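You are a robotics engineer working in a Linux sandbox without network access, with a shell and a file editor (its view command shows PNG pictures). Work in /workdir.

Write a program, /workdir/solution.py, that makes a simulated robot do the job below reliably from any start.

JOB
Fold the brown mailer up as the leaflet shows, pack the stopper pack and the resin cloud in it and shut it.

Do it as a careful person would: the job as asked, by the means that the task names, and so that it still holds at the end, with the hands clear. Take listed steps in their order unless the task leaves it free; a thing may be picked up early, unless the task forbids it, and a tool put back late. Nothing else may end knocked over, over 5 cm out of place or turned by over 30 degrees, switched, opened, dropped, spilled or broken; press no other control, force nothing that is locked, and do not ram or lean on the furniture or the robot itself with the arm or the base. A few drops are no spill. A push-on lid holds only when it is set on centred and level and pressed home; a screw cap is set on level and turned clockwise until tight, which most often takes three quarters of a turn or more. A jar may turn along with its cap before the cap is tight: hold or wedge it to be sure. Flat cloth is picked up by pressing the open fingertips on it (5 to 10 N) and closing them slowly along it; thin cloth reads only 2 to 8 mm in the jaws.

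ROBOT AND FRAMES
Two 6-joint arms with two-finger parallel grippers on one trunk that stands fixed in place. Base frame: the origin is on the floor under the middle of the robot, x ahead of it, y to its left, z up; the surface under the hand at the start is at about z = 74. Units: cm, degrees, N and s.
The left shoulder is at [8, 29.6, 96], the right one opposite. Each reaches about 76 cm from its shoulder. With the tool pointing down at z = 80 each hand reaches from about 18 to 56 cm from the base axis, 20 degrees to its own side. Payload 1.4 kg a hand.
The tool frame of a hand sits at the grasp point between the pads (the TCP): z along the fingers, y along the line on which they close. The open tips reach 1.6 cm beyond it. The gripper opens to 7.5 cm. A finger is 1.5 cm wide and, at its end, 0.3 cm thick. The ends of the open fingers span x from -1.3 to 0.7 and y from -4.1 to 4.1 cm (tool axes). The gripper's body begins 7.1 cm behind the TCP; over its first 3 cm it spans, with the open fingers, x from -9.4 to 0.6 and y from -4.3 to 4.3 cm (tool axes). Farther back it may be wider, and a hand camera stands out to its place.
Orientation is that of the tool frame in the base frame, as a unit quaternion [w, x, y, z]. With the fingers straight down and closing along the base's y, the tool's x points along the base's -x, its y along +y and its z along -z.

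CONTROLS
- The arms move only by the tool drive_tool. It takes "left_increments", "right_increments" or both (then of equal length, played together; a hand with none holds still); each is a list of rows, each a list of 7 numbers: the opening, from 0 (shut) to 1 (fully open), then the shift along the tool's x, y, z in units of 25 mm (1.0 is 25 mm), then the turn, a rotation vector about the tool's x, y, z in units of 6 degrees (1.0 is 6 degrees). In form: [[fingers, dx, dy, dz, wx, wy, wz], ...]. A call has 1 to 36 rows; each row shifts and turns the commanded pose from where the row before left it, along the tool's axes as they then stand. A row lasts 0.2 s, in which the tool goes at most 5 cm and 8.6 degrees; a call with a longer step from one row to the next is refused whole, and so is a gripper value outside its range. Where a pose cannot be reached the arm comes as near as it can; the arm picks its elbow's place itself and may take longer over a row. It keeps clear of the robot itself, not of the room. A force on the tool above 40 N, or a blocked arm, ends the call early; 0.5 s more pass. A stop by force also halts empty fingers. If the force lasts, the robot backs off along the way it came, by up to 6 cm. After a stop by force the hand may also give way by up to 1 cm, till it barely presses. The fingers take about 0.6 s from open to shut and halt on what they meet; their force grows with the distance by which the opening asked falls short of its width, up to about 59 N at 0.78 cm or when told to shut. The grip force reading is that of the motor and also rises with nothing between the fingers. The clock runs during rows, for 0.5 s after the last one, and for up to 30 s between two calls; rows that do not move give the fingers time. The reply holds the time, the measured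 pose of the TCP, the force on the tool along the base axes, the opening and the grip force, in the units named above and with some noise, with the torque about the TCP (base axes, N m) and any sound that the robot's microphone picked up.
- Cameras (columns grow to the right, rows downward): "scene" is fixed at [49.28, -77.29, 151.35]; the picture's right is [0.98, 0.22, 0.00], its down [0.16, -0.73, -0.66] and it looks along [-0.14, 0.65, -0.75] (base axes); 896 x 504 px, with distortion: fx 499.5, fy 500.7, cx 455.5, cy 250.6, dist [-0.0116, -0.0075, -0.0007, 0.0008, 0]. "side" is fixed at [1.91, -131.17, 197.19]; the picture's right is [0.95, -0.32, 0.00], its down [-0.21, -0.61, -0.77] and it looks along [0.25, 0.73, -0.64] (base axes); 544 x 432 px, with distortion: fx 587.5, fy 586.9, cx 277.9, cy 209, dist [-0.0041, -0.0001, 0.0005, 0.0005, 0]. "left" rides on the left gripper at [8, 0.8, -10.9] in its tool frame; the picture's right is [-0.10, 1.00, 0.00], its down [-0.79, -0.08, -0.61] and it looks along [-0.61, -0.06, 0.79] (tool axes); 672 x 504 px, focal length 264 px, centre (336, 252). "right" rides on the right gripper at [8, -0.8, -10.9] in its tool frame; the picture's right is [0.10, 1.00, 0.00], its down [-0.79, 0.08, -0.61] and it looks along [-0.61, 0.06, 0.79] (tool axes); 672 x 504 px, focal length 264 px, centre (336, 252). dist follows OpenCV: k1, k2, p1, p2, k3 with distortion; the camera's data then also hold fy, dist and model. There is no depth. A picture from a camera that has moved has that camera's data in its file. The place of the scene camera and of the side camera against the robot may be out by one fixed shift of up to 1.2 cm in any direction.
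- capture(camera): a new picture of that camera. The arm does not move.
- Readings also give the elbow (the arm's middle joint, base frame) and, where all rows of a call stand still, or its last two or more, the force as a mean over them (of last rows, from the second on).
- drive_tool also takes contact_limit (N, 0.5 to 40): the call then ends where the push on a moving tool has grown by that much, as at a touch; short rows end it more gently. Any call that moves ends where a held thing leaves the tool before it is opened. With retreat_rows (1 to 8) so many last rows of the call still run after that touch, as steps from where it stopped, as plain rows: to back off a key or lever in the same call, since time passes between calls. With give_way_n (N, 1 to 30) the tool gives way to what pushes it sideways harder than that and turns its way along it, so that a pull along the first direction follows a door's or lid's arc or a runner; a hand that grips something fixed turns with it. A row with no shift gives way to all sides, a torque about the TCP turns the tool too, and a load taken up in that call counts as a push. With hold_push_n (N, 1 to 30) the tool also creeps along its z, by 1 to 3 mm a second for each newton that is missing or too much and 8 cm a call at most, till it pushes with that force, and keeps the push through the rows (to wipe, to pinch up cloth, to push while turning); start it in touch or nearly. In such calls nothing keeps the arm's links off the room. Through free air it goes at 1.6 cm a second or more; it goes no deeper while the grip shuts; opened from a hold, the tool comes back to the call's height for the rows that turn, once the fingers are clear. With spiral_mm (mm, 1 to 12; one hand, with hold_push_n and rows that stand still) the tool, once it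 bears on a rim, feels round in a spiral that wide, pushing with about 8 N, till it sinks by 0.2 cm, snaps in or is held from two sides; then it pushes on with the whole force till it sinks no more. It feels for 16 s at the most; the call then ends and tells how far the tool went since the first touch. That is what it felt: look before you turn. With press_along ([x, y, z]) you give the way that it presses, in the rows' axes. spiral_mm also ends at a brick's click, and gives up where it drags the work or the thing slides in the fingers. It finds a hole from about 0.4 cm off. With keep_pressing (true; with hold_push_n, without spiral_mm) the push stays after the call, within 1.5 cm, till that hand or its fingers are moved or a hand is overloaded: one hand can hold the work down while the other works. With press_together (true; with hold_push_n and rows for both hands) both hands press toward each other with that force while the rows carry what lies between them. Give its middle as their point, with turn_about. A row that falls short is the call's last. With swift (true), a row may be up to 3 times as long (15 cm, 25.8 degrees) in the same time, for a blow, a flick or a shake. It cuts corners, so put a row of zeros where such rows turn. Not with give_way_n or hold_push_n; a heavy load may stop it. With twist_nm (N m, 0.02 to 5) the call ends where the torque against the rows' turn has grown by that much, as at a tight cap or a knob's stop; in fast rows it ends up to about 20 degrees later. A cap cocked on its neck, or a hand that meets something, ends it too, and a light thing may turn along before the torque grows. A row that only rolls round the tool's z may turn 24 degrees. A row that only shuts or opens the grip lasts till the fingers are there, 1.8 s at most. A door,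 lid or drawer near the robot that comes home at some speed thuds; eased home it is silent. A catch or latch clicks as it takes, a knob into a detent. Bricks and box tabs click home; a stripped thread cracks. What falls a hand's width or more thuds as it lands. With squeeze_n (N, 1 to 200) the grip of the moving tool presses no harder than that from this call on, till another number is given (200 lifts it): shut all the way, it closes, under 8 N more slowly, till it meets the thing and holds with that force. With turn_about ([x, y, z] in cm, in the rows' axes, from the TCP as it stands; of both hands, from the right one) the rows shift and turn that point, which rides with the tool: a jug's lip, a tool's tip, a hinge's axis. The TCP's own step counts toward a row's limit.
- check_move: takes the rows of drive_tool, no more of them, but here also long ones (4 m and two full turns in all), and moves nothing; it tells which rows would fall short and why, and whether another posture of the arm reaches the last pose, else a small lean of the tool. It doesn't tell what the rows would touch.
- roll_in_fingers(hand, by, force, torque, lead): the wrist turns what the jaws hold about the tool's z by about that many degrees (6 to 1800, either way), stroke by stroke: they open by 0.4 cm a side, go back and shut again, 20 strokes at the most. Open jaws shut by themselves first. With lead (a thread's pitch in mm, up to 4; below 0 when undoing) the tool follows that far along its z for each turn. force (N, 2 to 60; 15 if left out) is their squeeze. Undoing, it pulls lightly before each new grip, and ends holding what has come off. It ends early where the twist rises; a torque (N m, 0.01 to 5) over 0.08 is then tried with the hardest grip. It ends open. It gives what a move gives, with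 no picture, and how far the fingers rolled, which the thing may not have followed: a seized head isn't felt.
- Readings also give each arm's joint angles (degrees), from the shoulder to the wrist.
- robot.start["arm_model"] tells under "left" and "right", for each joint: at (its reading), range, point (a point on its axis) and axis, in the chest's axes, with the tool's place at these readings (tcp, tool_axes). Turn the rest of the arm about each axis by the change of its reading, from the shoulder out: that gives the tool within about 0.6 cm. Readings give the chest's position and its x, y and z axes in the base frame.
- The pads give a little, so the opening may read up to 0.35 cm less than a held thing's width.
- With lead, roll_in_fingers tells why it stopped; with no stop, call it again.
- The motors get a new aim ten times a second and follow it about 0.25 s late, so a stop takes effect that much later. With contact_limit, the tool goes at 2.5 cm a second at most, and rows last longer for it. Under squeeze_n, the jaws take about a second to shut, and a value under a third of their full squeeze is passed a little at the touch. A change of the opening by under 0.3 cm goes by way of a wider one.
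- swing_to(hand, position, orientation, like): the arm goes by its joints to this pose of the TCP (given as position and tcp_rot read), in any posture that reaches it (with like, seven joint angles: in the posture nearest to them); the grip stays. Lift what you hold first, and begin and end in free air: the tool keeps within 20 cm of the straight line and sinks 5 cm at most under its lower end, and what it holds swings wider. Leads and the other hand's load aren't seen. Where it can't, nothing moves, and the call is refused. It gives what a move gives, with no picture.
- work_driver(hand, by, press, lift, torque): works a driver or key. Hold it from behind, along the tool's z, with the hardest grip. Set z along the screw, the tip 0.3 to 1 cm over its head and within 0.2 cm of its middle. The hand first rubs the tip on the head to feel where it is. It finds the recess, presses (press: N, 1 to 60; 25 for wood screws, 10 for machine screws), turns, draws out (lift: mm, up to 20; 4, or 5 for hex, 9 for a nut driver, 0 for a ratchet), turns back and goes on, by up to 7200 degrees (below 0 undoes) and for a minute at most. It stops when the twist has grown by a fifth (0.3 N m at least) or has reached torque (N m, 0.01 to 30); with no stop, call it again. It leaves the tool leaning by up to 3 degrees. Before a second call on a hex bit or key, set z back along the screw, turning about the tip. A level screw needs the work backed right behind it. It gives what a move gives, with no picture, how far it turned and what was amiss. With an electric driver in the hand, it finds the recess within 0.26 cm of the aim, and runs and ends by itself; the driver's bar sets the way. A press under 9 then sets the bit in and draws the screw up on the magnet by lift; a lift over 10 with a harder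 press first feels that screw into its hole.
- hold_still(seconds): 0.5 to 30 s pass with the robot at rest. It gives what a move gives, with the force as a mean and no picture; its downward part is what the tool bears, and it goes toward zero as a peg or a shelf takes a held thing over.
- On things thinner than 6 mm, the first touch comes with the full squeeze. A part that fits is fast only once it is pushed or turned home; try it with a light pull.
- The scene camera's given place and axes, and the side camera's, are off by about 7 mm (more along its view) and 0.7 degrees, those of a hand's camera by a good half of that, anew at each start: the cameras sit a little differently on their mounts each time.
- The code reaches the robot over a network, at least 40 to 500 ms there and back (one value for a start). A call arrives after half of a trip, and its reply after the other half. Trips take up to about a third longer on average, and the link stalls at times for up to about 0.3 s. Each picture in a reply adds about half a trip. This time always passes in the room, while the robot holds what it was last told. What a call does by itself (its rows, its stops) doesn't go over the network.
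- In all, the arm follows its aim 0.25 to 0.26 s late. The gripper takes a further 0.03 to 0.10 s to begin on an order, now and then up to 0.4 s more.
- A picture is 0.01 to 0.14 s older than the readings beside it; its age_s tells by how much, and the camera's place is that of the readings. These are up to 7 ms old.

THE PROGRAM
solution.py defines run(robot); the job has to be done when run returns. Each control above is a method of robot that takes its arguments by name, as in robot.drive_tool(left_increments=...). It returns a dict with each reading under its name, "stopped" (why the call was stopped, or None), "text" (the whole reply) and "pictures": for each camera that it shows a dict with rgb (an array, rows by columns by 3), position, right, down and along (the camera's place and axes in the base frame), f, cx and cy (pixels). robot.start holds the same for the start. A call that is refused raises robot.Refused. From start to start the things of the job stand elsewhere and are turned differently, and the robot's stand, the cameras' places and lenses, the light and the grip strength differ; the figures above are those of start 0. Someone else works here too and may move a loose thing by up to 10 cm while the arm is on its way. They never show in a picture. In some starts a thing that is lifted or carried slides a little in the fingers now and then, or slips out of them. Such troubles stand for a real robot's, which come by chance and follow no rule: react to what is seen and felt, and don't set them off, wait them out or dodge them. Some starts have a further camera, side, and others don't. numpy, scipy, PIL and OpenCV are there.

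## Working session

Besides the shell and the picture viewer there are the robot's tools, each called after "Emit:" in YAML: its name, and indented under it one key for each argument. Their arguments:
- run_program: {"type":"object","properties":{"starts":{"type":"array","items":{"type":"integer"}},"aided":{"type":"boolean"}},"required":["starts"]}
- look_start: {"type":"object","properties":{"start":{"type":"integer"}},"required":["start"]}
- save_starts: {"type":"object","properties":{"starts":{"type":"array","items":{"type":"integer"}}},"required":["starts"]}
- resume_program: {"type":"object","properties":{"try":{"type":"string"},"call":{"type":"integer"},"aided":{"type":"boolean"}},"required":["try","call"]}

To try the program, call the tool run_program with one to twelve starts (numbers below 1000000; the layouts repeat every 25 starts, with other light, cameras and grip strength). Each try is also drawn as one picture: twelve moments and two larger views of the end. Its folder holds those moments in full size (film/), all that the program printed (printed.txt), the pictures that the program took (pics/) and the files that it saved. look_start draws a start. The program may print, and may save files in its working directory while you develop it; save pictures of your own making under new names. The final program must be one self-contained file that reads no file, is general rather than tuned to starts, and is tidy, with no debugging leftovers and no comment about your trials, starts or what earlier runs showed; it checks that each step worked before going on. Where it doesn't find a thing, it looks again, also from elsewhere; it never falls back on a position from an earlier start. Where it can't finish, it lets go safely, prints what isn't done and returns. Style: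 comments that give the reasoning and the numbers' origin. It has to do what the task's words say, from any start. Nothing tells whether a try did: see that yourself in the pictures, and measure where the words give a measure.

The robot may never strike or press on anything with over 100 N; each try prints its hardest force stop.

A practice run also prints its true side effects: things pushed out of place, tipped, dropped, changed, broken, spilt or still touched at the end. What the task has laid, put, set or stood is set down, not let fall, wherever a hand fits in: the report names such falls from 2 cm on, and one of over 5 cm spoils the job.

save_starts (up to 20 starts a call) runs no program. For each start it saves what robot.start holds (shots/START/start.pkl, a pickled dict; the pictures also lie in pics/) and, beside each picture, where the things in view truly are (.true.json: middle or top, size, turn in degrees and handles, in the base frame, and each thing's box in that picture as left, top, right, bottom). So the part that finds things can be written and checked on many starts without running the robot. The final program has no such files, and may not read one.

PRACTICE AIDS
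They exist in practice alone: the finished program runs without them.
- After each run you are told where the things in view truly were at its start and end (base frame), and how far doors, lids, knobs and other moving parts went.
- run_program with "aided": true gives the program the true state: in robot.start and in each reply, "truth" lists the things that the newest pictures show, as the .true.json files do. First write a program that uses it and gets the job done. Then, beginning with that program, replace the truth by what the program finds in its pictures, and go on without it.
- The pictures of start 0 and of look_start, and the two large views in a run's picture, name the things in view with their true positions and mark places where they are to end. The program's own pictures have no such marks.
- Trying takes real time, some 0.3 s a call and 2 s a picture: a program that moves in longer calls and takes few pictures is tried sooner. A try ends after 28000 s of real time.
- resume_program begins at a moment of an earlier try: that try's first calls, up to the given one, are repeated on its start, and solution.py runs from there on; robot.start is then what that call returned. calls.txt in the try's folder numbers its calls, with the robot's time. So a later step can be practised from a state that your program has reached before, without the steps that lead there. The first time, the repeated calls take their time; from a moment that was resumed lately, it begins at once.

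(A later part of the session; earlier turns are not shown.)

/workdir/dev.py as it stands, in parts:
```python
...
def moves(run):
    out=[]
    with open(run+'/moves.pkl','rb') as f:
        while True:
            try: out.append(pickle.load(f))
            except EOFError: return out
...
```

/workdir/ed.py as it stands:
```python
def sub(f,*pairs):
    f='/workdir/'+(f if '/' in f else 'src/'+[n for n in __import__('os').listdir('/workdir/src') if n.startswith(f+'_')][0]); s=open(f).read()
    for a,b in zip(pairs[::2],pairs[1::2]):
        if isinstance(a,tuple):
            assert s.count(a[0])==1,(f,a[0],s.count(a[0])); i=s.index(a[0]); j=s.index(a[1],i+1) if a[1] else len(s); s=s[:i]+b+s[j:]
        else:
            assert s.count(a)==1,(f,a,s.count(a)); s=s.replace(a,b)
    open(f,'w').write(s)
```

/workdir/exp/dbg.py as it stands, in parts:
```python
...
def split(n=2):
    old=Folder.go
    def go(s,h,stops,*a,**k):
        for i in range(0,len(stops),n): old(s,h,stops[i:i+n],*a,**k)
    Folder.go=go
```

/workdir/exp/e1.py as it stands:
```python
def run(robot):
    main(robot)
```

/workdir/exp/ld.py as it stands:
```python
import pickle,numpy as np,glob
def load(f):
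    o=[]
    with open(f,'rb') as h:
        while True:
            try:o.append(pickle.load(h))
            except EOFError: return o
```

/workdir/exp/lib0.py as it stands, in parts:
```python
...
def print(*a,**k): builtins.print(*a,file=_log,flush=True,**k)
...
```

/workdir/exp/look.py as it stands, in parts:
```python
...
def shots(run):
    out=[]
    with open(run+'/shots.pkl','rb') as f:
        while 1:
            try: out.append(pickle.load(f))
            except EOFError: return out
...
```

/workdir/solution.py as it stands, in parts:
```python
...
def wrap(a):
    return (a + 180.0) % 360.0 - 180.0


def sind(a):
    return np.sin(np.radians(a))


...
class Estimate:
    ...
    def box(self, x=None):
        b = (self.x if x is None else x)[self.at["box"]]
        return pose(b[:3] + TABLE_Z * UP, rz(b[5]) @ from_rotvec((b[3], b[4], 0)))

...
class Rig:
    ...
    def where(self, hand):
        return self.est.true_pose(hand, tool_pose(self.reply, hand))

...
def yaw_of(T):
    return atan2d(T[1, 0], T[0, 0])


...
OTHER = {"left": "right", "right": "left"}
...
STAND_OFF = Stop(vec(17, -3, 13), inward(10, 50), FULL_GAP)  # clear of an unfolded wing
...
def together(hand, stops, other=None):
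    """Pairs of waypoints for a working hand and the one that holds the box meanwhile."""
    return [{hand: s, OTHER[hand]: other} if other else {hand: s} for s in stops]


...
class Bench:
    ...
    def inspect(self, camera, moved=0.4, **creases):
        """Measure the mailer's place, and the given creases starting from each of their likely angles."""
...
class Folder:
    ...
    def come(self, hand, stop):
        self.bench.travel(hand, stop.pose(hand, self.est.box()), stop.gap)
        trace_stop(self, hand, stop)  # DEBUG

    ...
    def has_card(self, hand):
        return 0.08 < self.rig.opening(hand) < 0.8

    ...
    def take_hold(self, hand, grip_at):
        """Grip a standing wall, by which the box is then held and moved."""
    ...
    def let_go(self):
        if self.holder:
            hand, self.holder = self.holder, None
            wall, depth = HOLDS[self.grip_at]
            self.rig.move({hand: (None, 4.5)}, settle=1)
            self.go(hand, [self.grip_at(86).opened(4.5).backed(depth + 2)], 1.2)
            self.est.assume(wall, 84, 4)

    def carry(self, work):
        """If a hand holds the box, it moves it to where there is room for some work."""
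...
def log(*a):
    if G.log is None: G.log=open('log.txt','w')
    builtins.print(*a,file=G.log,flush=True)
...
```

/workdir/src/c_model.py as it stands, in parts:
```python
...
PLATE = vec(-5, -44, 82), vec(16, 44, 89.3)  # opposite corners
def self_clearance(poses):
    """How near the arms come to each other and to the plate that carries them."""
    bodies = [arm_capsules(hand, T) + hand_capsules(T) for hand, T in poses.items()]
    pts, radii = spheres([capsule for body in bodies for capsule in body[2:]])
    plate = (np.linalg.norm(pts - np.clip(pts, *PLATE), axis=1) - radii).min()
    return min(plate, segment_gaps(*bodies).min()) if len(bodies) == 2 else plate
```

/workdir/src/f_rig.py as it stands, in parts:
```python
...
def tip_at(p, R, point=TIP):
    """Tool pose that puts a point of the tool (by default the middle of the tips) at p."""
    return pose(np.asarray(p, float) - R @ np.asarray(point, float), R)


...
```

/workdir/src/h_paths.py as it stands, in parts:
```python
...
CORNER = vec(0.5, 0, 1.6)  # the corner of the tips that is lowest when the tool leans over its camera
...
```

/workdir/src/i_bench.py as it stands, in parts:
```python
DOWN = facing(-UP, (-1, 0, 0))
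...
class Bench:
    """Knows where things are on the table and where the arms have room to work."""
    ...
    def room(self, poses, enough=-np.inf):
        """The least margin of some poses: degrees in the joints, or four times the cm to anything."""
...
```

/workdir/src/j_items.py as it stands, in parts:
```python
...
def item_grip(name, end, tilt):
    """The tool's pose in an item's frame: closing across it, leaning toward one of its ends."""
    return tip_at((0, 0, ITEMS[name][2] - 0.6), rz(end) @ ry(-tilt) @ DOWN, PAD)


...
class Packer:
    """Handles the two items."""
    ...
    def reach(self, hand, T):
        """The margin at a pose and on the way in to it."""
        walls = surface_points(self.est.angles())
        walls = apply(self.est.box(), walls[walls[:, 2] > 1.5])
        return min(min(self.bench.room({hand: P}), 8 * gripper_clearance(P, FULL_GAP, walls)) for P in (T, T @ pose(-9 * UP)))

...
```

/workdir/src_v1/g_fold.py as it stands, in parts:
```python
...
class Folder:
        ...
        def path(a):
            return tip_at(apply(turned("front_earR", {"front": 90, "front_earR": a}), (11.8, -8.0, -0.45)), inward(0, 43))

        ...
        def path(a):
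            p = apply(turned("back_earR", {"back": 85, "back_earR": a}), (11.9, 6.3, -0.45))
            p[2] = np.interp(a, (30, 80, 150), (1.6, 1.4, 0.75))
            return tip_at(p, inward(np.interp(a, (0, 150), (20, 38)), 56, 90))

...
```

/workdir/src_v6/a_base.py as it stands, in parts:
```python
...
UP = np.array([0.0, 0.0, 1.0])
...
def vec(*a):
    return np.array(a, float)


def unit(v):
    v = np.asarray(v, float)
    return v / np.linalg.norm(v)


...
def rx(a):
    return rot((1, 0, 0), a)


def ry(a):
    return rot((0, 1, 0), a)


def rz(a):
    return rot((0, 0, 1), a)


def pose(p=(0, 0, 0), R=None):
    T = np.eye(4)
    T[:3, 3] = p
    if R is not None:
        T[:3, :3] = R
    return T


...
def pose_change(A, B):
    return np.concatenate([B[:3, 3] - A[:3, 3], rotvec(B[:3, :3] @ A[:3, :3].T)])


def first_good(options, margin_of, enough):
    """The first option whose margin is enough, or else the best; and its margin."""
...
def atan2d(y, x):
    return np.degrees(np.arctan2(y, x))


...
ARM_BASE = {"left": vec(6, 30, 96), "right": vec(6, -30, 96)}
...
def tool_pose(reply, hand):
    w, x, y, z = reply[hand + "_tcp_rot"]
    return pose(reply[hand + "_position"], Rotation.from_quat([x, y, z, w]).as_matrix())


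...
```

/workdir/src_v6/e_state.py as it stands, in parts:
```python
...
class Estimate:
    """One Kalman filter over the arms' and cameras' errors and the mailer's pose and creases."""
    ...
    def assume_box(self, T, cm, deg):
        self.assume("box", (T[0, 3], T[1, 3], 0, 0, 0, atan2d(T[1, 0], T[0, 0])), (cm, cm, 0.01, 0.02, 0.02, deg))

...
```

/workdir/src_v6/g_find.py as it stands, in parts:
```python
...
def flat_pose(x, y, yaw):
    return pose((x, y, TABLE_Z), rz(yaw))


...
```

```bash
cd /workdir; ./brief 80
```

```text
2: @survey:35 gc23 gc22 gc48 @clear:57 S 22(22) lost 82(84) @front:100 80(80) @back:122 88(92) @earsR:142 95(94) 86(88) @earsL:164 click 91(90) @sideL:188 91(90?) @sideR:212 gp23 in0 in29 gc52 in0 route16 in27 @pack:258 94(91?) 89(90?) @wings:297 61(60) 92(91) @lid:322 @end:323
3: @survey:35 gp20 gc-5 FAILED clear a move ended early: out of reach gc-5 FAILED clear a move ended early: out of reach
6: @survey:35 gp50 @clear:48 S 23(23) 83(84) @front:92 80(81) @back:114 90(92) 95(95) @earsR:134 94(92) @earsL:156 lost click 91(90) @sideL:181 click 90(90?) @sideR:206 gp17 in0 in29 gc13 in0 in26 @pack:252 95(91?) lost 94(91?) @wings:292 65(64) 91(91) @lid:317 @end:318
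8: @survey:35 gc28 @clear:48 S S 23(22) lost 83(84) @front:104 80(80) @back:126 89(90) 88(92) @earsR:146 91(92) 93(94) @earsL:168 click 87(90) @sideL:194 click 91(90?) @sideR:217 gp16 in0 in28 gc28 in0 in0 gc28 in0 in0 gc8 in0 route14 in25 @pack:298 95(91?) 92(91?) @wings:337 67(66) 91(91) @lid:362 @end:363
10: @survey:35 gp43 gc26 @clear:61 S S 26(26) 82(83) 83(84) @front:129 80(81) @back:151 89(90) 93(96) @earsR:171 91(92) 86(90) @earsL:193 click 91(90) @sideL:218 click 91(90?) @sideR:241 gp28 in0 in29 gc24 in0 in25 @pack:287 lost 95(91?) 94(92?) @wings:328 66(65) 92(91) @lid:353 @end:354
16: @survey:35 @clear:35 S S 22(22) 83(84) @front:91 80(80) @back:113 89(90) 92(96) @earsR:133 95(93) 95(92) @earsL:155 lost click 79(90) @sideL:180 click 91(90?) @sideR:205 gp31 in0 route17 in28 gc32 in0 route16 in26 @pack:251 95(90?) lost 91(90?) @wings:291 59(58) 91(91) @lid:316 @end:317
19: @survey:35 gp6 gp19 gp15 @clear:71 S reloc S reloc S reloc S S S S S S 20(20) lost 83(84) @front:204 82(83) @back:226 94(91) 96(94) @earsR:246 91(93) 100(97) @earsL:269 click 90(90) @sideL:293 click 90(90?) @sideR:316 gp16 in0 route13 in30 gc11 in0 route14 in23 @pack:363 lost 90(92) 94(90?) @wings:404 62(61) 92(92) @lid:428 @end:429
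20: @survey:33 gp58 gc-7 FAILED clear a move ended early: out of reach gp35 gc-7 FAILED clear a move ended early: out of reach
21: @survey:35 @clear:35 S 23(23) lost 83(84) @front:81 81(81) @back:103 92(91) 90(94) @earsR:123 93(91) 94(92) @earsL:145 click 91(90) @sideL:170 click 91(90?) @sideR:194 gp43 in0 in29 gc13 in0 in25 @pack:240 96(92?) 94(92?) @wings:279 66(66) 92(91) @lid:306 @end:307
22: @survey:35 gc39 @clear:48 25(26) 83(84) @front:79 79(80) @back:101 92(89) 90(92) @earsR:121 86(90) 87(92) @earsL:143 click 91(90) @sideL:167 lost lost click 91(90?) @sideR:192 gp46 in0 in28 gc24 in0 route16 in26 @pack:239 lost 98(92?) 98(92) 91(90?) @wings:280 62(61) 92(91) @lid:305 @end:306
23: @survey:35 gp17 gp15 gc25 @clear:63 S reloc S S S 19(19) lost 83(84) @front:147 81(81) @back:169 93(92) 90(92) @earsR:189 97(95) 90(92) @earsL:211 92(90) @sideL:236 click 90(90?) @sideR:259 gp32 in0 in27 gc28 in0 in24 @pack:305 96(92?) 92(92?) @wings:344 65(64) 91(91) @lid:367 @end:368
24: @survey:27 gp24 gp24 gp36 gc18 lost gc18 @clear:71 S S S 20(18) 82(83) @front:140 80(80) @back:161 90(93) 92(94) @earsR:181 92(92) 97(95) @earsL:204 click 80(90) @sideL:228 90(90?) @sideR:252 gp28 in0 in30 gc14 in0 in26 @pack:298 93(90?) @wings:337 65(64) click 88(89) @lid:361 @end:362
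```

```bash
cd /workdir && cat > exp/ng.py <<'E'
import glob
for f in sorted(glob.glob('/workdir/src/*.py')): exec(open(f).read())
class R: est=Estimate()
b=Bench(R); P=Packer(b); R.est.assume_box(flat_pose(50,0,-90),1,1)
for xy,yaw in (((15.2,49.8),-90),((19.7,52.7),-164),((19.7,46.2),-151),((14.7,56),50)):
    T=flat_pose(*xy,yaw); print(xy,yaw)
    for end in (0,180): print('  ',end,[(t,round(P.reach('left',T@item_grip('resin cloud',end,t)))) for t in (55,48,41,35,23,12,0,-12,-22,-30)])
    p=vec(*xy,75.8); way=atan2d(*(p-ARM_BASE['left'])[1::-1])
    o=sorted(((round(min(b.room({'left':tip_at(p,rz(way)@rx(sw)@ry(-t)@rz(r)@DOWN,CORNER)@pose(-k*UP)}) for k in(0,9))),sw,t,r) for sw in(0,-22,22) for t in(10,0,-12,-24) for r in(0,-50,50,-90,90)),reverse=True); print('   tip',o[:8],[x for x in o if x[3]==0][:3])
E
python3 exp/ng.py; grep -n "JOINT_LOW" src/a_base.py | head -2; ./lw 80/3 survey | cut -c1-200| head -12;  ./lw 80/20 survey | cut -c1-200| head -12; ./items 80
```

```text
(15.2, 49.8) -90
   0 [(55, -54), (48, -52), (41, -50), (35, -48), (23, -44), (12, -39), (0, -31), (-12, -25), (-22, -19), (-30, -14)]
   180 [(55, -13), (48, -13), (41, -13), (35, -8), (23, -7), (12, -7), (0, -7), (-12, -6), (-22, 4), (-30, 13)]
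   tip [(19, -22, -12, 90), (17, 22, -12, 50), (17, -22, -12, -50), (16, 0, -24, 90), (16, 0, -24, 50), (16, 0, -24, -50), (15, 0, -24, -90), (14, 0, -12, 90)] [(11, -22, -24, 0), (10, 0, -24, 0), (8, 22, -24, 0)]
(19.7, 52.7) -164
   0 [(55, -47), (48, -44), (41, -40), (35, -36), (23, -29), (12, -21), (0, -12), (-12, -5), (-22, 0), (-30, -1)]
   180 [(55, 1), (48, 1), (41, 2), (35, 3), (23, 10), (12, 13), (0, 15), (-12, 18), (-22, 20), (-30, 11)]
   tip [(26, 0, -12, 90), (26, -22, 0, 90), (25, 22, 0, 50), (25, -22, 0, -50), (24, 0, -12, 50), (24, 0, -12, -50), (24, 0, -12, -90), (21, 22, 0, -90)] [(19, -22, -12, 0), (15, 22, -12, 0), (11, 0, -12, 0)]
(19.7, 46.2) -151
   0 [(55, -56), (48, -54), (41, -52), (35, -51), (23, -47), (12, -43), (0, -36), (-12, -30), (-22, -25), (-30, -20)]
   180 [(55, -13), (48, -13), (41, -13), (35, -13), (23, -7), (12, -7), (0, -7), (-12, -7), (-22, -1), (-30, 7)]
   tip [(18, 22, -12, -90), (16, 0, -24, 50), (16, 0, -24, -50), (14, 22, -24, -90), (14, 0, -24, -90), (14, -22, -24, 90), (13, 22, -24, -50), (12, 22, -24, 50)] [(12, 22, -24, 0), (10, 22, -12, 0), (10, -22, -24, 0)]
(14.7, 56) 50
   0 [(55, -7), (48, -7), (41, -7), (35, -7), (23, 0), (12, 6), (0, 13), (-12, 22), (-22, 14), (-30, 3)]
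   180 [(55, -55), (48, -53), (41, -51), (35, -49), (23, -46), (12, -42), (0, -37), (-12, -33), (-22, -30), (-30, -28)]
   tip [(34, -22, 0, 90), (32, -22, 0, -50), (31, 0, 0, 90), (26, 0, 0, -50), (26, -22, 10, 90), (25, 0, -12, 90), (25, 0, -12, -90), (24, 22, 0, -90)] [(21, 0, -12, 0), (18, -22, -12, 0), (17, 22, -12, 0)]
114:JOINT_LOW = vec(-148, -88, -88, -88, -88, -118)
134:    room = min((q - JOINT_LOW).min(), (JOINT_HIGH - q).min(), 6.0 * (UPPER_ARM + FOREARM - d))

#### 080_start3
@survey 35 t=50
spot [41 31 -25] -> [46 10 -45] 14 -77
spot [41 31 -25] -> [36 8 -30] -29 -162
spot [46 10 -45] -> [44 14 -30] 18 14
spot [44 14 -30] -> [42 16 -60] 15 -47
spot [44 14 -30] -> [42 12 -100] 10 -216
spot [42 16 -60] -> [42 16 -85] 18 -7
spot [42 16 -60] -> [40 18 -60] 18 17
grip stopper pack 20 left 0 35
grip to [28 56] 11.2

#### 080_start20
@survey 33 t=48
spot [32 19 -38] -> [46 4 -45] 17 -12
spot [32 19 -38] -> [34 2 -45] -15 -66
spot [46 4 -45] -> [46 4 -45] 17 17
spot [46 4 -45] -> [44 6 -60] 18 -20
spot [46 4 -45] -> [38 12 -95] 18 -173
spot [44 6 -60] -> [44 10 -80] 18 -7
spot [44 6 -60] -> [44 6 -65] 18 15
grip stopper pack 58 right 0 35
grip to [62 -14] 2.5
2  235:s(3.6,1.0,1.3,0) 256:r(-3.1,0.9,1.2,2)
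3 
6  229:s(3.6,1.0,1.3,0) 250:r(-2.9,0.8,1.2,1) 281:s(3.7,0.6,1.3,-3)
8  240:s(3.6,0.4,1.3,1) 296:r(-3.1,0.9,1.2,3) 337:s(4.0,0.4,1.3,-3)
10  264:s(3.6,1.0,1.3,0) 285:r(-3.5,0.9,1.2,3) 318:r(-3.6,0.3,1.3,3) 344:s(3.7,0.5,1.3,-3)
16  228:s(3.5,1.0,1.3,-1) 249:r(-3.0,0.9,1.2,2) 280:s(3.5,0.6,1.4,-2)
19  340:s(-2.8,0.7,1.3,0) 361:r(3.6,-0.4,1.2,-10) 371:s(-1.8,0.1,2.0,10) 371:r(4.0,0.6,1.9,-16)
20 
21  217:s(3.3,0.9,1.3,-2) 238:r(-3.0,1.0,1.2,1)
22  216:s(3.6,0.9,1.3,-1) 237:r(-3.6,1.0,1.2,3) 270:r(-3.6,0.7,1.2,5) 296:s(3.5,0.6,1.3,-2)
23  282:s(3.6,0.9,1.3,-3) 303:r(-3.1,0.8,1.2,2) 367:r(-3.1,0.5,1.2,2)
24  275:s(-3.5,0.7,1.3,1) 296:r(2.7,0.7,1.2,3) 327:r(3.0,0.3,1.2,1) 352:r(2.9,-0.2,1.2,0)
```

```bash
cd /workdir && f() { sed -E 's/ (frontE|backE|top|inner)[LR]:[^ ]*//g' | cut -c1-150; }; ./lg 80/19 clear front | f | head -56; ./lw 80/19 sideR wings | f | head -36
```

```text
#### 080_start19
@clear 71 t=124
spot [42 30 -3] -> [44 22 -55] 11 -128
spot [42 30 -3] -> [36 8 -30] -29 -158
== fold front 0
== fold front 0
spot [42 30 -3] -> [44 22 -55] 11 -128
slide [-5 15 0.2] [-5 -8 0.2]
74 42.3 30.4 -2 err -0.7 1.2 2 m 375/381
81 fit left 20 204 [0.6 -1.4 0 -0 -0.2 0.5]
TRUE relocate [43.8, 27.6, 74.2] -17.0 0
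84 43.1 28.8 -15 err -1.0 1.0 2 m 195/199
spot [43 29 -15] -> [44 22 -55] 11 -98
slide [-5 15 0.2] [-5 -8 0.2]
88 43.2 28.8 -15 err -0.9 0.9 2 m 383/393
96 fit left 13 163 [0.7 -1.2 -0 0 0 -1.1]
TRUE relocate [45.4, 24.3, 74.2] -38.0 0
99 44.8 25.4 -36 err -1.2 0.5 2 m 192/195
spot [45 25 -36] -> [44 22 -55] 11 -46
slide [-5 15 0.2] [-5 -8 0.2]
103 45.0 25.4 -36 err -1.0 0.6 2 m 320/325
109 fit left 75 165 [1.6 -0.5 0 -0.1 0.1 -6.8]
TRUE relocate [45.2, 22.6, 74.2] -49.0 0
112 44.7 23.7 -48 err -1.1 0.3 1 m 161/167
spot [45 24 -48] -> [44 22 -55] 11 -15
slide [-5 15 0.2] [-5 -8 0.2]
116 44.8 23.7 -47 err -1.1 0.4 2 m 301/305
124 44.8 22.8 -52 err -0.9 0.3 1 m 161/163
spot [45 23 -52] -> [44 22 -55] 11 -2
slide [-5 15 0.2] [-5 -8 0.2]
128 44.8 22.8 -52 err -1.0 0.4 1 m 306/308
133 44.7 22.6 -53 err -1.0 0.3 1 m 159/161
spot [45 23 -53] -> [44 22 -55] 11 0
slide [-5 15 0.2] [-5 -8 0.2]
137 44.7 22.6 -53 err -1.1 0.3 1 m 298/301
142 44.7 22.5 -53 err -1.0 0.2 1 m 160/162
spot [45 22 -53] -> [44 22 -55] 11 1
slide [-5 15 0.2] [-5 -8 0.2]
146 44.7 22.6 -53 err -1.1 0.2 1 m 302/304
151 44.7 22.4 -53 err -1.0 0.2 1 m 161/161
spot [45 22 -53] -> [44 22 -55] 11 2
slide [-5 15 0.2] [-5 -8 0.2]
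155 44.7 22.5 -53 err -1.1 0.3 1 m 299/300
160 44.6 22.4 -53 err -0.9 0.2 1 m 161/161
spot [45 22 -53] -> [44 22 -55] 11 2
slide [-5 15 0.2] [-5 -8 0.2]
164 44.6 22.5 -53 err -1.0 0.2 1 m 305/306
169 44.6 22.4 -53 err -0.9 0.2 2 m 161/161
172 44.4 22.2 -53 err -0.9 -0.1 2 m 147/151
174 44.3 22.2 -53 err -1.0 -0.2 2 m 105/106
183 44.0 22.0 -54 err -1.0 -0.2 1 front:20~1(20) m 242/246
spot [44 22 -54] -> [44 24 -60] 12 8
188 44.1 22.0 -54 err -0.9 -0.3 1 m 233/238
190 >> stopped in row 8 (left hand): the held thing left the tool; the commanded pose is now the measured one
spot [44 22 -54] -> [44 22 -40] 18 5
most left 140

#### 080_start19
@sideR 316 t=798
spot [50 16 -92] -> [50 16 -50] 16 -15
320 l [8.7 -5.8 8.9] [-0.4 0.1 0.3] F [-5 3 -2] g 4.5
grip stopper pack 16 left 180 35
323 51.1 16.2 -50 err -0.8 0.2 2 m 205/215
in box stopper pack 0.0
326 item stopper pack [55.9 59.3] 0.03 err [-1.49 1.37] 2
route left 13 14
340 51.2 16.6 -50 err -1.0 0.4 2 m 223/232
in box stopper pack 30.298523
grip resin cloud 11 left 0 23
344 51.1 16.4 -50 err -0.9 0.2 2 m 205/213
in box resin cloud 0.0
347 item resin cloud [18.3 53.5] 0.12 err [-1.41 0.79] 1
!! close 352 -1.4
route left 14 4
361 51.0 16.2 -51 err -0.8 0.1 2 m 199/208
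in box resin cloud 22.77887
@pack 363 t=900
364 r [10 -5 8.1] [0 -0.6 -0.1] F [1 3 0] g 4.0
365 51.4 16.9 -52 err -1.1 0.9 1 m 173/204
366 r [4.8 -5.1 4.7] [-0.2 -0.4 -0.3] F [1 3 -1] g 3.5
368 r [4.8 -5.2 4.3] [-0.2 -0.3 0.3] F [1 5 6] g 0.2
spot [51 17 -52] -> [48 16 -70] 13 -40
370 l [17 -3 13] [0.1 0.1 0.1] F [-1 -3 0] g 7.5
371 50.1 15.5 -79 err -1.4 -0.7 2 tilt 7 front:93~1(82) m 151/242
== fold wingL 0
372 l [11 4.4 10.9] [-0.1 0.2 0.2] F [2 6 -2] g 6.5
374 l [5.5 3.1 11 ] [0.4 0 0.2] F [4 -4 0] g 2.7
375 l [10.3 -1.4 13.7] [0 0.2 0.3] F [-1 1 -4] g 2.6
376 l [15 3.2 13 ] [-0.1 0.3 0.2] F [-2 -9 0] g 6.0
377 l [5 2.8 13 ] [0.1 -0.3 0.2] F [2 8 0] g 5.0
378 >>row 6 l held thing left the tool; the commanded pose is now the measured one
378 l [4.4 5 13 ] [0 0.1 0.1] F [1 -6 -1] g 0.7
```

View /workdir/runs/080_start19/film.png

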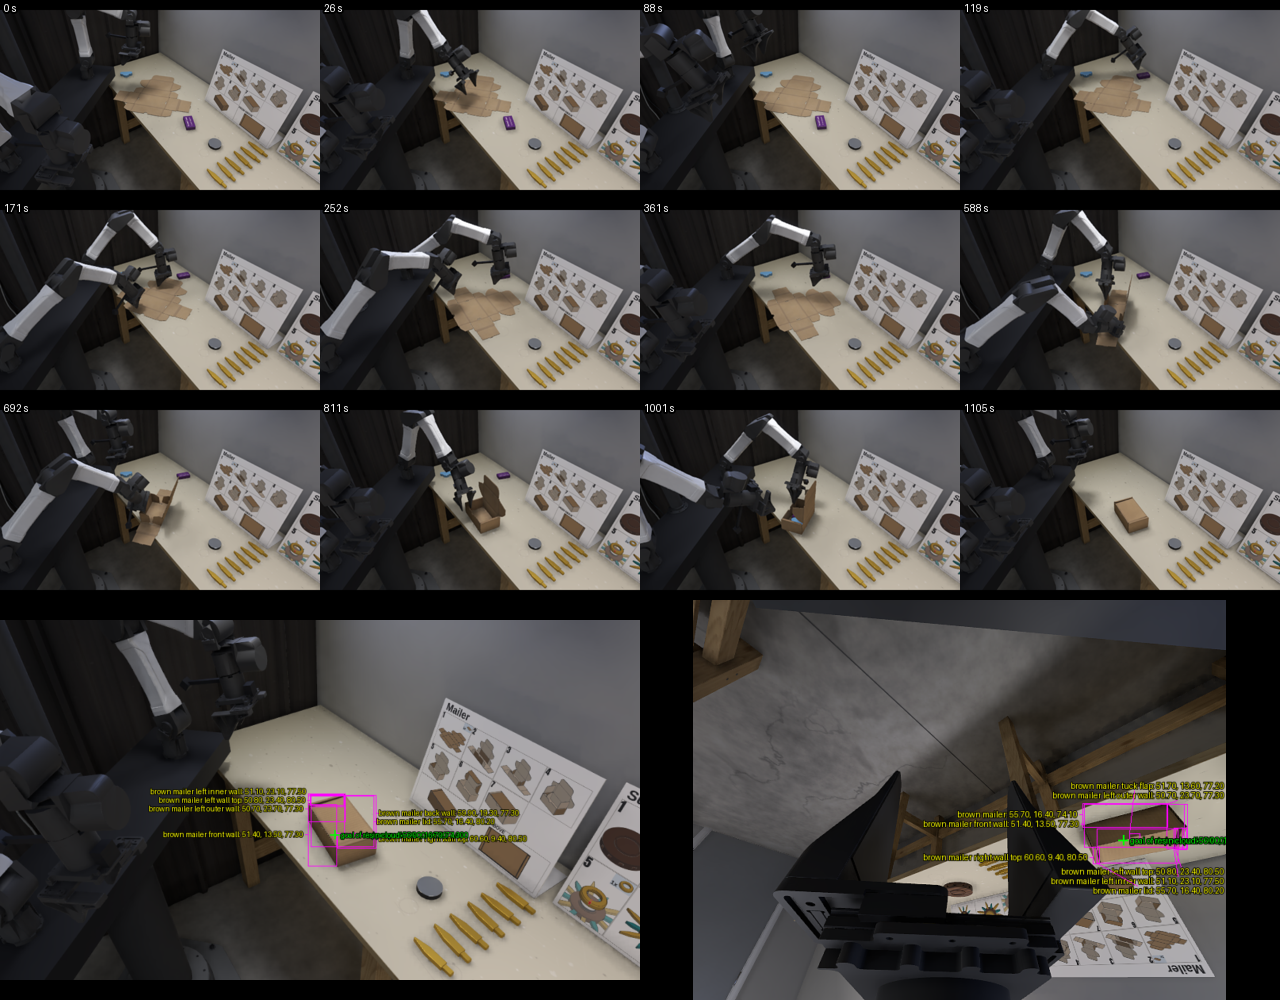

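```bash
cd /workdir && python3 - <<'E'
import sys,re; sys.path.insert(0,'exp')
from ld import *
for f in 'a_base b_cam c_model'.split(): exec(open(f'src/{f}.py').read())
for k,c,r in load('runs/080_start19/moves.pkl'):
    if k in(368,369,370,372,380): print(k,r['right_position'],r['right_joint angles'],r['right_force'],r['right_finger_gap'],pose_change(c['right'],tool_pose(r,'right')).round(1))
for s in load('runs/080_start19/shots.pkl'):
    m=s['truth'].get('brown mailer')
    if 360<s['n'] and m: print(s['n'],m['centre'],m['yaw'],m.get('tilt'),end='; ')
E
echo; ./lw 80/24 wings lid | sed -E 's/ (frontE|backE|top|inner)[LR]:[^ ]*//g' | cut -c1-150 | tail -13; ./mont v/a.jpg 2 672 runs/080_start19/f371_left.jpg runs/080_start24/f352*.jpg
```

```text
368 [50.63, 7.27, 79.71] [32.6, 74.3, 0.0, 31.9, 59.8, 49.9, -83.3] [4.2, 2.3, 6.2] 0.23 [-0.3 -0.   0.3  0.1  0.  -0.5]
369 [49.05, 8.99, 82.46] [37.5, 48.4, 0.0, 82.5, 9.4, 60.8, -62.8] [-3.2, -6.5, 17.0] 0.27 [  3.8   1.9   3.4   5.9 -12.8   2. ]
370 [45.63, 6.97, 79.26] [37.7, 49.5, 0.0, 83.2, 17.4, 60.1, -58.4] [-4.6, -3.8, 2.7] 0.23 [ 0.4 -0.1  0.2  0.6 -1.6 -0.6]
372 [45.61, 6.98, 79.26] [37.7, 49.5, 0.0, 83.1, 17.5, 60.1, -58.4] [-3.2, -3.0, 2.8] 0.23 [ 0.4 -0.1  0.2  0.7 -1.5 -0.5]
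380 [45.6, 7.0, 79.34] [37.6, 49.5, 0.0, 83.0, 17.6, 60.0, -57.6] [-0.2, -0.7, 0.0] 0.23 [-0.  -0.   0.   0.   0.1 -0.2]
361 [51.4, 15.5, 74.1] -53.0 0; 362 [51.4, 15.5, 74.1] -53.0 0; 365 [51.4, 15.5, 74.1] -53.0 0; 371 [51.0, 14.2, 74.8] -81.0 7; 382 [50.8, 14.2, 74.6] -81.0 6; 388 [50.7, 14.2, 74.1] -81.0 0; 394 [49.9, 14.2, 74.3] -101.0 1; 404 [50.1, 14.4, 74.2] -101.0 1; 410 [54.5, 15.8, 74.1] -57.0 0; 419 [55.1, 16.2, 74.1] -55.0 0; 428 [55.7, 16.4, 74.1] -55.0 0; 430 [55.7, 16.4, 74.1] -55.0 0; 
352 47.8 4.0 -69 err 0.2 0.0 0 tuck:65~1(64) m 233/270
== fold lid 0
353 l [0 1.8 22 ] [0.2 0.3 -0.2] F [6 -6 -2] g 7.5
354 l [0 2 14.8] [0.2 0.3 -0.4] F [-2 2 3] g 3.6
355 >> heard: click
355 l [0 -3.8 6.4] [-0.1 0.9 0.3] F [-3 1 4] g 3.9
356 l [0 -2.1 7.9] [0 0.8 -0.3] F [-3 3 1] g 6.0
357 l [0 -2.2 6.3] [-0.2 0.9 0 ] F [1 -1 8] g 6.0
359 l [0 -2.2 17.6] [0.1 0.6 -0.4] F [0 0 -3] g 6.0
360 l [17 -3 13] [0.3 0.6 -0.3] F [-1 2 0] g 7.3
361 48.4 3.7 -69 err 0.2 -0.0 0 lid:88~1(89) tuck:95~6(91) m 139/161
@lid 361 t=958
```

View /workdir/v/a.jpg

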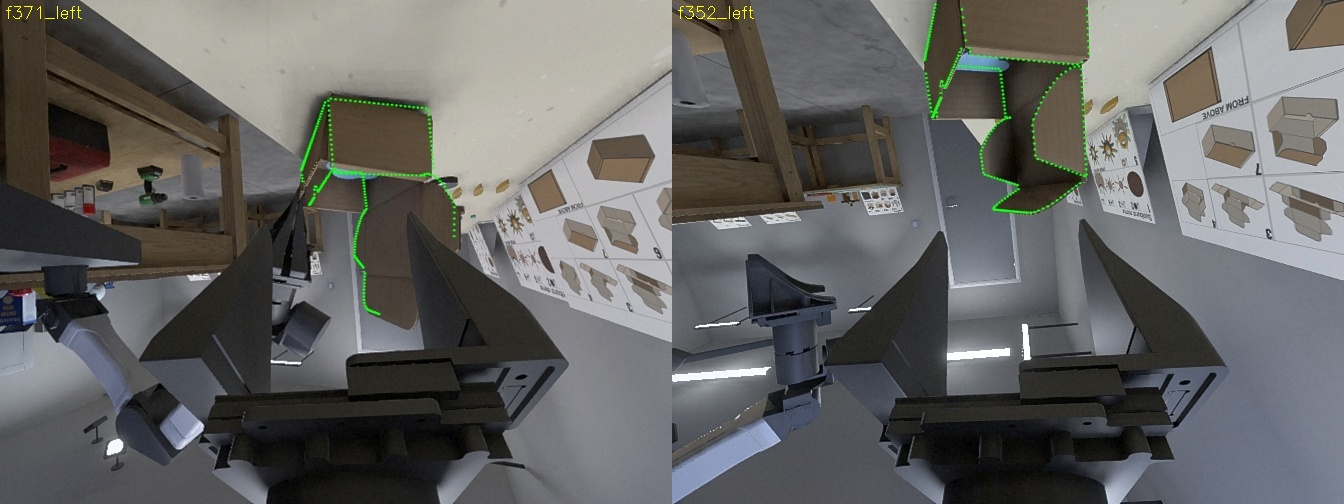

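```bash
cd /workdir && python3 - <<'E'
from ed import sub
sub('j','(12, 0, 48, -12)','(12, 0, 48, -12, -22, -29)  # the last ones reach in beside the robot\'s plate')
sub('i','''        poses = (tip_at(p, rz(way) @ rx(sway) @ ry(-tilt) @ DOWN, CORNER) for sway in (0, -22, 22) for tilt in range(10, 57, 3))
''','''        leans = [(sway, tilt) for tilts in (range(10, 57, 3), (0, -12, -24)) for sway in (0, -22, 22) for tilt in tilts]
        # Leaning back, the tips touch with their other corner, 1.3 cm away.
        poses = (tip_at(p - 1.3 * sind(min(tilt, 0)) * UP, rz(way) @ rx(sway) @ ry(-tilt) @ DOWN, CORNER) for sway, tilt in leans)
''',
'''            share = 1 / max(np.ceil(abs(wrap(yaw_of(goal) - yaw_of(B))) / 50), 1)
''','''            turn = abs(wrap(yaw_of(goal) - yaw_of(B)))
            # A stroke turns it by 50 degrees at most. The tips, some 11 cm out, stop about 0.6 cm short.
            share = 1 / max(np.ceil(turn / 50), 1) + 0.6 / max(np.linalg.norm((goal - B)[:3, 3]) + 0.2 * turn, 0.6)
''')
sub('k',('''        self.take_hold(OTHER[hand], grip_at)
        self.carry(together(hand, stops + [STAND_OFF], grip_at()))''','    def fold_ear'),'''        for tries_left in (2, 1, 0):
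            self.take_hold(OTHER[hand], grip_at)
            self.carry(together(hand, stops + [STAND_OFF], grip_at()))
            self.come(hand, STAND_OFF)
            self.bench.inspect(hand, 0.8)
            if self.held_straight() or not tries_left:
                return
            self.let_go()

    def held_straight(self):
        """False if the box, as last seen, has slipped in the holder's jaws or out of them."""
        slip = pose_change(self.grip_at().pose(self.holder, self.est.box()), self.rig.where(self.holder))
        log("slip", slip.round(1))  # DEBUG
        return self.has_card(self.holder) and np.linalg.norm(slip[:3]) < 2.2 and np.linalg.norm(slip[3:]) < 6.5

''')
E
cat > fin <<'E'
#!/bin/bash
# the final program: the sources without their debugging lines
cd /workdir; cat src/*.py | grep -v '# DEBUG$' > solution.py; python3 -m py_compile solution.py; python3 -m pyflakes solution.py 2>/dev/null; wc solution.py
E
chmod +x fin; ./fin; grep -n "log(\|trace_\|G\.\|tell(" solution.py; ./mk exp/e1.py; cat dry | head -5; sed -i 's/cut -c1-900/cut -c1-3000/' drys; timeout 500 ./drys 3 20 2>&1 | sed -E 's/spot\[[^]]*\]:-?[0-9]+ //g' | cut -c1-700
```

```text
  2153  13212 103153 solution.py
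388:    return np.log(cv2.GaussianBlur(rgb.astype(np.float32), (0, 0), blur) + 8.0)
700:        S = G @ self.P @ G.T + 1e-8 * np.eye(len(G))
712:        K = self.P @ G.T @ np.linalg.inv(S)
936:        misfit = np.abs(np.log(np.ptp(local, axis=0) / (length, width))).max()
#!/usr/bin/env python3
# kinematic dry run of solution.py on saved starts with perfect perception: dry start [v]
import os,sys,pickle,json,glob,time,numpy as np
n=sys.argv[1]; os.makedirs(f'/tmp/dry{n}',exist_ok=True); os.chdir(f'/tmp/dry{n}'); ns={}; exec(compile(open('/workdir/solution.py').read(),'solution.py','exec'),ns); ns['BLOB']=None; globals().update(ns)
st=pickle.load(open(f'/workdir/shots/{n}/start.pkl','rb')); TR={}
20 [722s cpu37] @survey grip stopper pack 57 right 180 35 grip to [ 64. -20.] 4.2 grip resin cloud 6 left 180 -29 grip resin cloud 13 left 180 -22 grip to [24. 46.] 13.4 @clear most left 140 @front most left 142 @sideR grip stopper pack 32 right 180 35 grip resin cloud 13 left 180 35 @end
3 [729s cpu52] @survey grip stopper pack 17 left 0 35 grip to [30. 56.] 10.3 grip resin cloud 2 left 180 -22 grip resin cloud 19 left 180 12 grip to [16. 52.] 12.5 !! close 23 -1.8 @clear most left 140 @front most left 142 @sideR grip stopper pack 21 left 0 35 grip resin cloud 12 left 180 35 !! close 180 -1.5 @end
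```

```bash
cd /workdir && python3 - <<'E'
from ed import sub
sub('j',('def skirting(','class Packer:'),'''def from_plate(p):
    """The level offset of points from the robot's plate."""
    return (p - np.clip(p, *PLATE)) * (1, 1, 0)


def skirting(hand, A, B):
    """Poses on the way from A to B, moved out as far as they need to pass the robot's plate."""
    return [first_good((pose(by * unit(from_plate(T[:3, 3]) + (0.1, 0, 0))) @ T for by in range(11)),
                       lambda P: self_clearance({hand: P}), 3)[0]
            for T in (between(A, B, s) for s in (0.15, 0.3, 0.5, 0.7, 0.85))]


''',
'''        merit = np.min([apart - 5, safe, 0 * apart + 5], 0) - 0.12 * np.linalg.norm(places - bench.items[name][:3, 3], axis=1)
''','''        merit = np.min([apart - 5, safe, np.linalg.norm(from_plate(places), axis=1) / 2 - 3], 0).clip(max=5)
        merit -= 0.12 * np.linalg.norm(places - bench.items[name][:3, 3], axis=1)
''')
E
./mk exp/e1.py; timeout 500 ./drys 3 19 2>&1 | sed -E 's/spot\[[^]]*\]:-?[0-9]+ //g' | cut -c1-700
```

```text
19 [754s cpu51] @survey grip stopper pack 1 left 180 48 grip stopper pack 18 left 180 35 grip to [56. 60.] 9.2 @clear most left 140 @front most left 142 @sideR grip stopper pack 25 left 180 35 grip resin cloud 10 left 180 23 @pack @wings @end
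3 [729s cpu48] @survey grip stopper pack 17 left 0 35 grip to [30. 56.] 10.3 grip resin cloud 2 left 180 -22 grip resin cloud 19 left 180 12 grip to [16. 60.] 19.3 @clear most left 140 @front most left 142 @sideR grip stopper pack 21 left 0 35 grip resin cloud 11 left 180 29 @end
```

Emit:
run_program:
  starts: [28,45,44,25,26,29,32,34,40,43,37,30]
  aided: true

```text
start 28: the program ran to its end; ended at 1139 s after 463 calls; force stops 2, the hardest at 43 N; side effects: none; picture: runs/081_start28/film.png
truly, at the start (base frame, cm): brown mailer middle [41.8, 30.9, 74.1], turned -25.0 degrees; stopper pack middle [54.5, 6.9, 75.0], turned 42.0 degrees; brown mailer inside top [41.9, 31.3, 74.3], turned -25.0 degrees; resin cloud middle [15.2, 49.8, 74.9], turned -90.0 degrees; brown mailer left inner wall middle [24.7, 39.1, 74.1], turned to -0.0 degrees (shut 90.0, open 0.0); brown mailer left wall top middle [27.8, 37.6, 74.1], turned to -0.0 degrees (shut 90.0, open 0.0); brown mailer left back ear middle [35.5, 42.9, 74.1], turned to 0.0 degrees (shut 90.0, open 0.0); brown mailer left outer wall middle [30.9, 36.1, 74.1], turned to -0.0 degrees (shut 90.0, open 0.0); brown mailer left lid wing middle [39.8, 50.1, 74.1], turned to 0.0 degrees (shut 90.0, open 0.0); brown mailer left front ear middle [28.5, 28.2, 74.1], turned to -0.0 degrees (shut 90.0, open 0.0); brown mailer back wall middle [45.3, 38.4, 74.1], turned to -0.0 degrees (shut 90.0, open 0.0); brown mailer lid middle [48.8, 45.8, 74.1], turned to -0.0 degrees (shut 90.0, open 0.0); brown mailer tuck flap middle [52.2, 52.8, 74.1], turned to -0.0 degrees (shut 90.0, open 0.0); brown mailer front wall middle [38.2, 23.5, 74.1], turned to 0.0 degrees (shut 90.0, open 0.0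)
truly, at the end (base frame, cm): brown mailer middle [53.1, 11.8, 74.1], turned -62.0 degrees; stopper pack middle [52.3, 14.5, 75.3], turned 27.0 degrees; brown mailer inside top [53.4, 12.0, 74.3], turned -62.0 degrees; resin cloud middle [55.0, 8.7, 75.2], turned -154.0 degrees; brown mailer left wall top middle [49.0, 19.3, 80.5], turned to 80.7 degrees (shut 90.0, open 0.0); brown mailer left front ear middle [46.5, 18.0, 77.2], turned to 89.5 degrees (shut 90.0, open 0.0); brown mailer left outer wall middle [48.9, 19.6, 77.3], turned to 89.6 degrees (shut 90.0, open 0.0); brown mailer left inner wall middle [49.2, 19.0, 77.5], turned to 98.6 degrees (shut 90.0, open 0.0); brown mailer left lid wing middle [49.6, 18.7, 77.9], turned to 90.3 degrees (shut 90.0, open 0.0); brown mailer left back ear middle [51.5, 20.7, 77.1], turned to 89.5 degrees (shut 90.0, open 0.0); brown mailer front wall middle [48.5, 9.4, 77.3], turned to 89.1 degrees (shut 90.0, open 0.0); brown mailer tuck flap middle [48.7, 9.5, 77.2], turned to 88.2 degrees (shut 90.0, open 0.0); brown mailer lid middle [53.1, 11.8, 80.2], turned to 91.4 degrees (shut 90.0, open 0.0); brown mailer back wall middle [57.5, 14.2, 77.3], turned to 91.2 degrees (shut 90.0, open 0.0); brown mailer right wall top middle [57.1, 4.3, 80.5], turned to 79.8 degrees (shut 90.0, open 0.0); brown mailer right front ear middle [54.5, 2.9, 77.2], turned to 89.5 degrees (shut 90.0, open 0.0)
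truly, parts that move: brown mailer left inner wall turns from 90 (shut) to 0 (open) degrees: -0 at the start, -0 to 107.5 on the way, 98.6 at the end; brown mailer left wall top turns from 90 (shut) to 0 (open) degrees: -0 at the start, -0.4 to 97 on the way, 80.7 at the end; brown mailer left back ear turns from 90 (shut) to 0 (open) degrees: 0 at the start, -19.8 to 159.7 on the way, 89.5 at the end; brown mailer left outer wall turns from 90 (shut) to 0 (open) degrees: -0 at the start, -0.1 to 90.5 on the way, 89.6 at the end; brown mailer left lid wing turns from 90 (shut) to 0 (open) degrees: 0 at the start, -33.9 to 163.8 on the way, 90.3 at the end; brown mailer left front ear turns from 90 (shut) to 0 (open) degrees: -0 at the start, -10.1 to 154.5 on the way, 89.5 at the end; brown mailer back wall turns from 90 (shut) to 0 (open) degrees: -0 at the start, -0.5 to 140.2 on the way, 91.2 at the end; brown mailer lid turns from 90 (shut) to 0 (open) degrees: -0 at the start, -1.3 to 91.5 on the way, 91.4 at the end

start 45: the program ran to its end; ended at 944 s after 355 calls; force stops 0; side effects: none; picture: runs/081_start45/film.png
truly, at the start (base frame, cm): brown mailer middle [32.9, 18.0, 74.1], turned -38.0 degrees; stopper pack middle [53.7, -5.9, 75.0], turned 179.0 degrees; brown mailer inside top [33.1, 18.3, 74.3], turned -38.0 degrees; resin cloud middle [19.7, 46.2, 74.9], turned -151.0 degrees; brown mailer left lid wing middle [35.2, 37.1, 74.1], turned to 0.0 degrees (shut 90.0, open 0.0); brown mailer left back ear middle [29.5, 31.1, 74.1], turned to 0.0 degrees (shut 90.0, open 0.0); brown mailer left inner wall middle [18.1, 29.7, 74.1], turned to -0.0 degrees (shut 90.0, open 0.0); brown mailer left wall top middle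 [20.7, 27.6, 74.1], turned to -0.0 degrees (shut 90.0, open 0.0); brown mailer left outer wall middle [23.5, 25.5, 74.1], turned to -0.0 degrees (shut 90.0, open 0.0); brown mailer lid middle [43.1, 30.9, 74.1], turned to -0.0 degrees (shut 90.0, open 0.0); brown mailer back wall middle [38.1, 24.6, 74.1], turned to -0.0 degrees (shut 90.0, open 0.0); brown mailer tuck flap middle [47.9, 37.0, 74.1], turned to -0.0 degrees (shut 90.0, open 0.0); brown mailer left front ear middle [19.4, 18.3, 74.1], turned to -0.0 degrees (shut 90.0, open 0.0); brown mailer right lid wing middle [50.9, 24.7, 74.1], turned to 0.0 degrees (shut 90.0, open 0.0); brown mailer right back ear middle [46.4, 17.8, 74.1], turned to 0.0 degrees (shut 90.0, open 0.0); brown mailer front wall middle [27.8, 11.5, 74.1], turned to -0.0 degrees (shut 90.0, open 0.0)
truly, at the end (base frame, cm): brown mailer middle [50.5, 3.9, 74.1], turned -71.0 degrees; stopper pack middle [52.4, 0.5, 75.3], turned -163.0 degrees; brown mailer inside top [50.9, 4.0, 74.3], turned -71.0 degrees; resin cloud middle [48.9, 6.7, 75.2], turned -163.0 degrees; brown mailer left wall top middle [47.7, 11.9, 80.5], turned to 80.5 degrees (shut 90.0, open 0.0); brown mailer left front ear middle [44.9, 10.9, 77.2], turned to 89.5 degrees (shut 90.0, open 0.0); brown mailer left outer wall middle [47.6, 12.2, 77.3], turned to 89.6 degrees (shut 90.0, open 0.0); brown mailer left inner wall middle [47.8, 11.5, 77.5], turned to 98.8 degrees (shut 90.0, open 0.0); brown mailer left lid wing middle [48.1, 11.2, 77.9], turned to 89.6 degrees (shut 90.0, open 0.0); brown mailer left back ear middle [50.3, 12.8, 77.1], turned to 89.5 degrees (shut 90.0, open 0.0); brown mailer front wall middle [45.6, 2.1, 77.3], turned to 89.1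 degrees (shut 90.0, open 0.0); brown mailer tuck flap middle [45.9, 2.2, 77.2], turned to 88.1 degrees (shut 90.0, open 0.0); brown mailer lid middle [50.5, 3.9, 80.2], turned to 91.5 degrees (shut 90.0, open 0.0); brown mailer right front ear middle [50.5, -5.1, 77.2], turned to 89.5 degrees (shut 90.0, open 0.0); brown mailer right wall top middle [53.3, -4.2, 80.5], turned to 79.6 degrees (shut 90.0, open 0.0); brown mailer back wall middle [55.3, 5.5, 77.3], turned to 91.2 degrees (shut 90.0, open 0.0)
truly, parts that move: brown mailer left lid wing turns from 90 (shut) to 0 (open) degrees: 0 at the start, -27 to 172 on the way, 89.6 at the end; brown mailer left back ear turns from 90 (shut) to 0 (open) degrees: 0 at the start, -18.5 to 161.1 on the way, 89.5 at the end; brown mailer left inner wall turns from 90 (shut) to 0 (open) degrees: -0 at the start, -0 to 100.2 on the way, 98.8 at the end; brown mailer left wall top turns from 90 (shut) to 0 (open) degrees: -0 at the start, -0 to 97.7 on the way, 80.5 at the end; brown mailer left outer wall turns from 90 (shut) to 0 (open) degrees: -0 at the start, -0 to 90.5 on the way, 89.6 at the end; brown mailer lid turns from 90 (shut) to 0 (open) degrees: -0 at the start, -1 to 91.5 on the way, 91.5 at the end; brown mailer back wall turns from 90 (shut) to 0 (open) degrees: -0 at the start, -0.1 to 139.4 on the way, 91.2 at the end; brown mailer tuck flap turns from 90 (shut) to 0 (open) degrees: -0 at the start, -0 to 119.4 on the way, 88.1 at the end

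start 44: the program ran to its end; ended at 1083 s after 415 calls; force stops 0; side effects: none; picture: runs/081_start44/film.png
truly, at the start (base frame, cm): brown mailer middle [42.9, 29.2, 74.2], turned -4.0 degrees; stopper pack middle [65.5, 14.4, 75.0], turned 109.0 degrees; brown mailer inside top [42.9, 29.6, 74.3], turned -4.0 degrees; resin cloud middle [19.7, 52.7, 74.9], turned -164.0 degrees; brown mailer left back ear middle [32.8, 38.2, 74.2], turned to -0.0 degrees (shut 90.0, open 0.0); brown mailer left wall top middle [27.5, 30.4, 74.2], turned to -0.0 degrees (shut 90.0, open 0.0); brown mailer left inner wall middle [24.1, 30.7, 74.2], turned to -0.0 degrees (shut 90.0, open 0.0); brown mailer left outer wall middle [30.9, 30.1, 74.2], turned to -0.0 degrees (shut 90.0, open 0.0); brown mailer left lid wing middle [34.2, 46.4, 74.2], turned to -0.0 degrees (shut 90.0, open 0.0); brown mailer left front ear middle [31.6, 21.9, 74.2], turned to -0.0 degrees (shut 90.0, open 0.0); brown mailer back wall middle [43.5, 37.5, 74.2], turned to -0.1 degrees (shut 90.0, open 0.0); brown mailer lid middle [44.1, 45.6, 74.2], turned to 0.0 degrees (shut 90.0, open 0.0); brown mailer front wall middle [42.3, 21.0, 74.2], turned to -0.0 degrees (shut 90.0, open 0.0); brown mailer tuck flap middle [44.7, 53.4, 74.2], turned to 0.0 degrees (shut 90.0, open 0.0); brown mailer right back ear middle [54.2, 36.6, 74.2], turned to -0.0 degrees (shut 90.0, open 0.0); brown mailer right lid wing middle [54.1, 44.9, 74.2], turned to -0.0 degrees (shut 90.0, open 0.0)
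truly, at the end (base frame, cm): brown mailer middle [54.5, 16.0, 74.1], turned -59.0 degrees; stopper pack middle [53.2, 18.4, 75.3], turned -158.0 degrees; brown mailer inside top [54.8, 16.2, 74.3], turned -59.0 degrees; resin cloud middle [56.7, 12.5, 75.2], turned -156.0 degrees; brown mailer left wall top middle [50.0, 23.3, 80.5], turned to 80.5 degrees (shut 90.0, open 0.0); brown mailer left front ear middle [47.5, 21.7, 77.2], turned to 89.5 degrees (shut 90.0, open 0.0); brown mailer left outer wall middle [49.8, 23.6, 77.3], turned to 89.6 degrees (shut 90.0, open 0.0); brown mailer left inner wall middle [50.2, 23.0, 77.5], turned to 98.8 degrees (shut 90.0, open 0.0); brown mailer left lid wing middle [50.6, 22.7, 77.9], turned to 89.6 degrees (shut 90.0, open 0.0); brown mailer left back ear middle [52.4, 24.7, 77.1], turned to 89.5 degrees (shut 90.0, open 0.0); brown mailer front wall middle [50.0, 13.3, 77.3], turned to 89.1 degrees (shut 90.0, open 0.0); brown mailer tuck flap middle [50.3, 13.5, 77.2], turned to 88.2 degrees (shut 90.0, open 0.0); brown mailer lid middle [54.5, 16.0, 80.2], turned to 91.4 degrees (shut 90.0, open 0.0); brown mailer back wall middle [58.8, 18.7, 77.3], turned to 91.2 degrees (shut 90.0, open 0.0); brown mailer right wall top middle [58.9, 8.7, 80.5], turned to 80.6 degrees (shut 90.0, open 0.0); brown mailer right front ear middle [56.4, 7.2, 77.2], turned to 89.5 degrees (shut 90.0, open 0.0)
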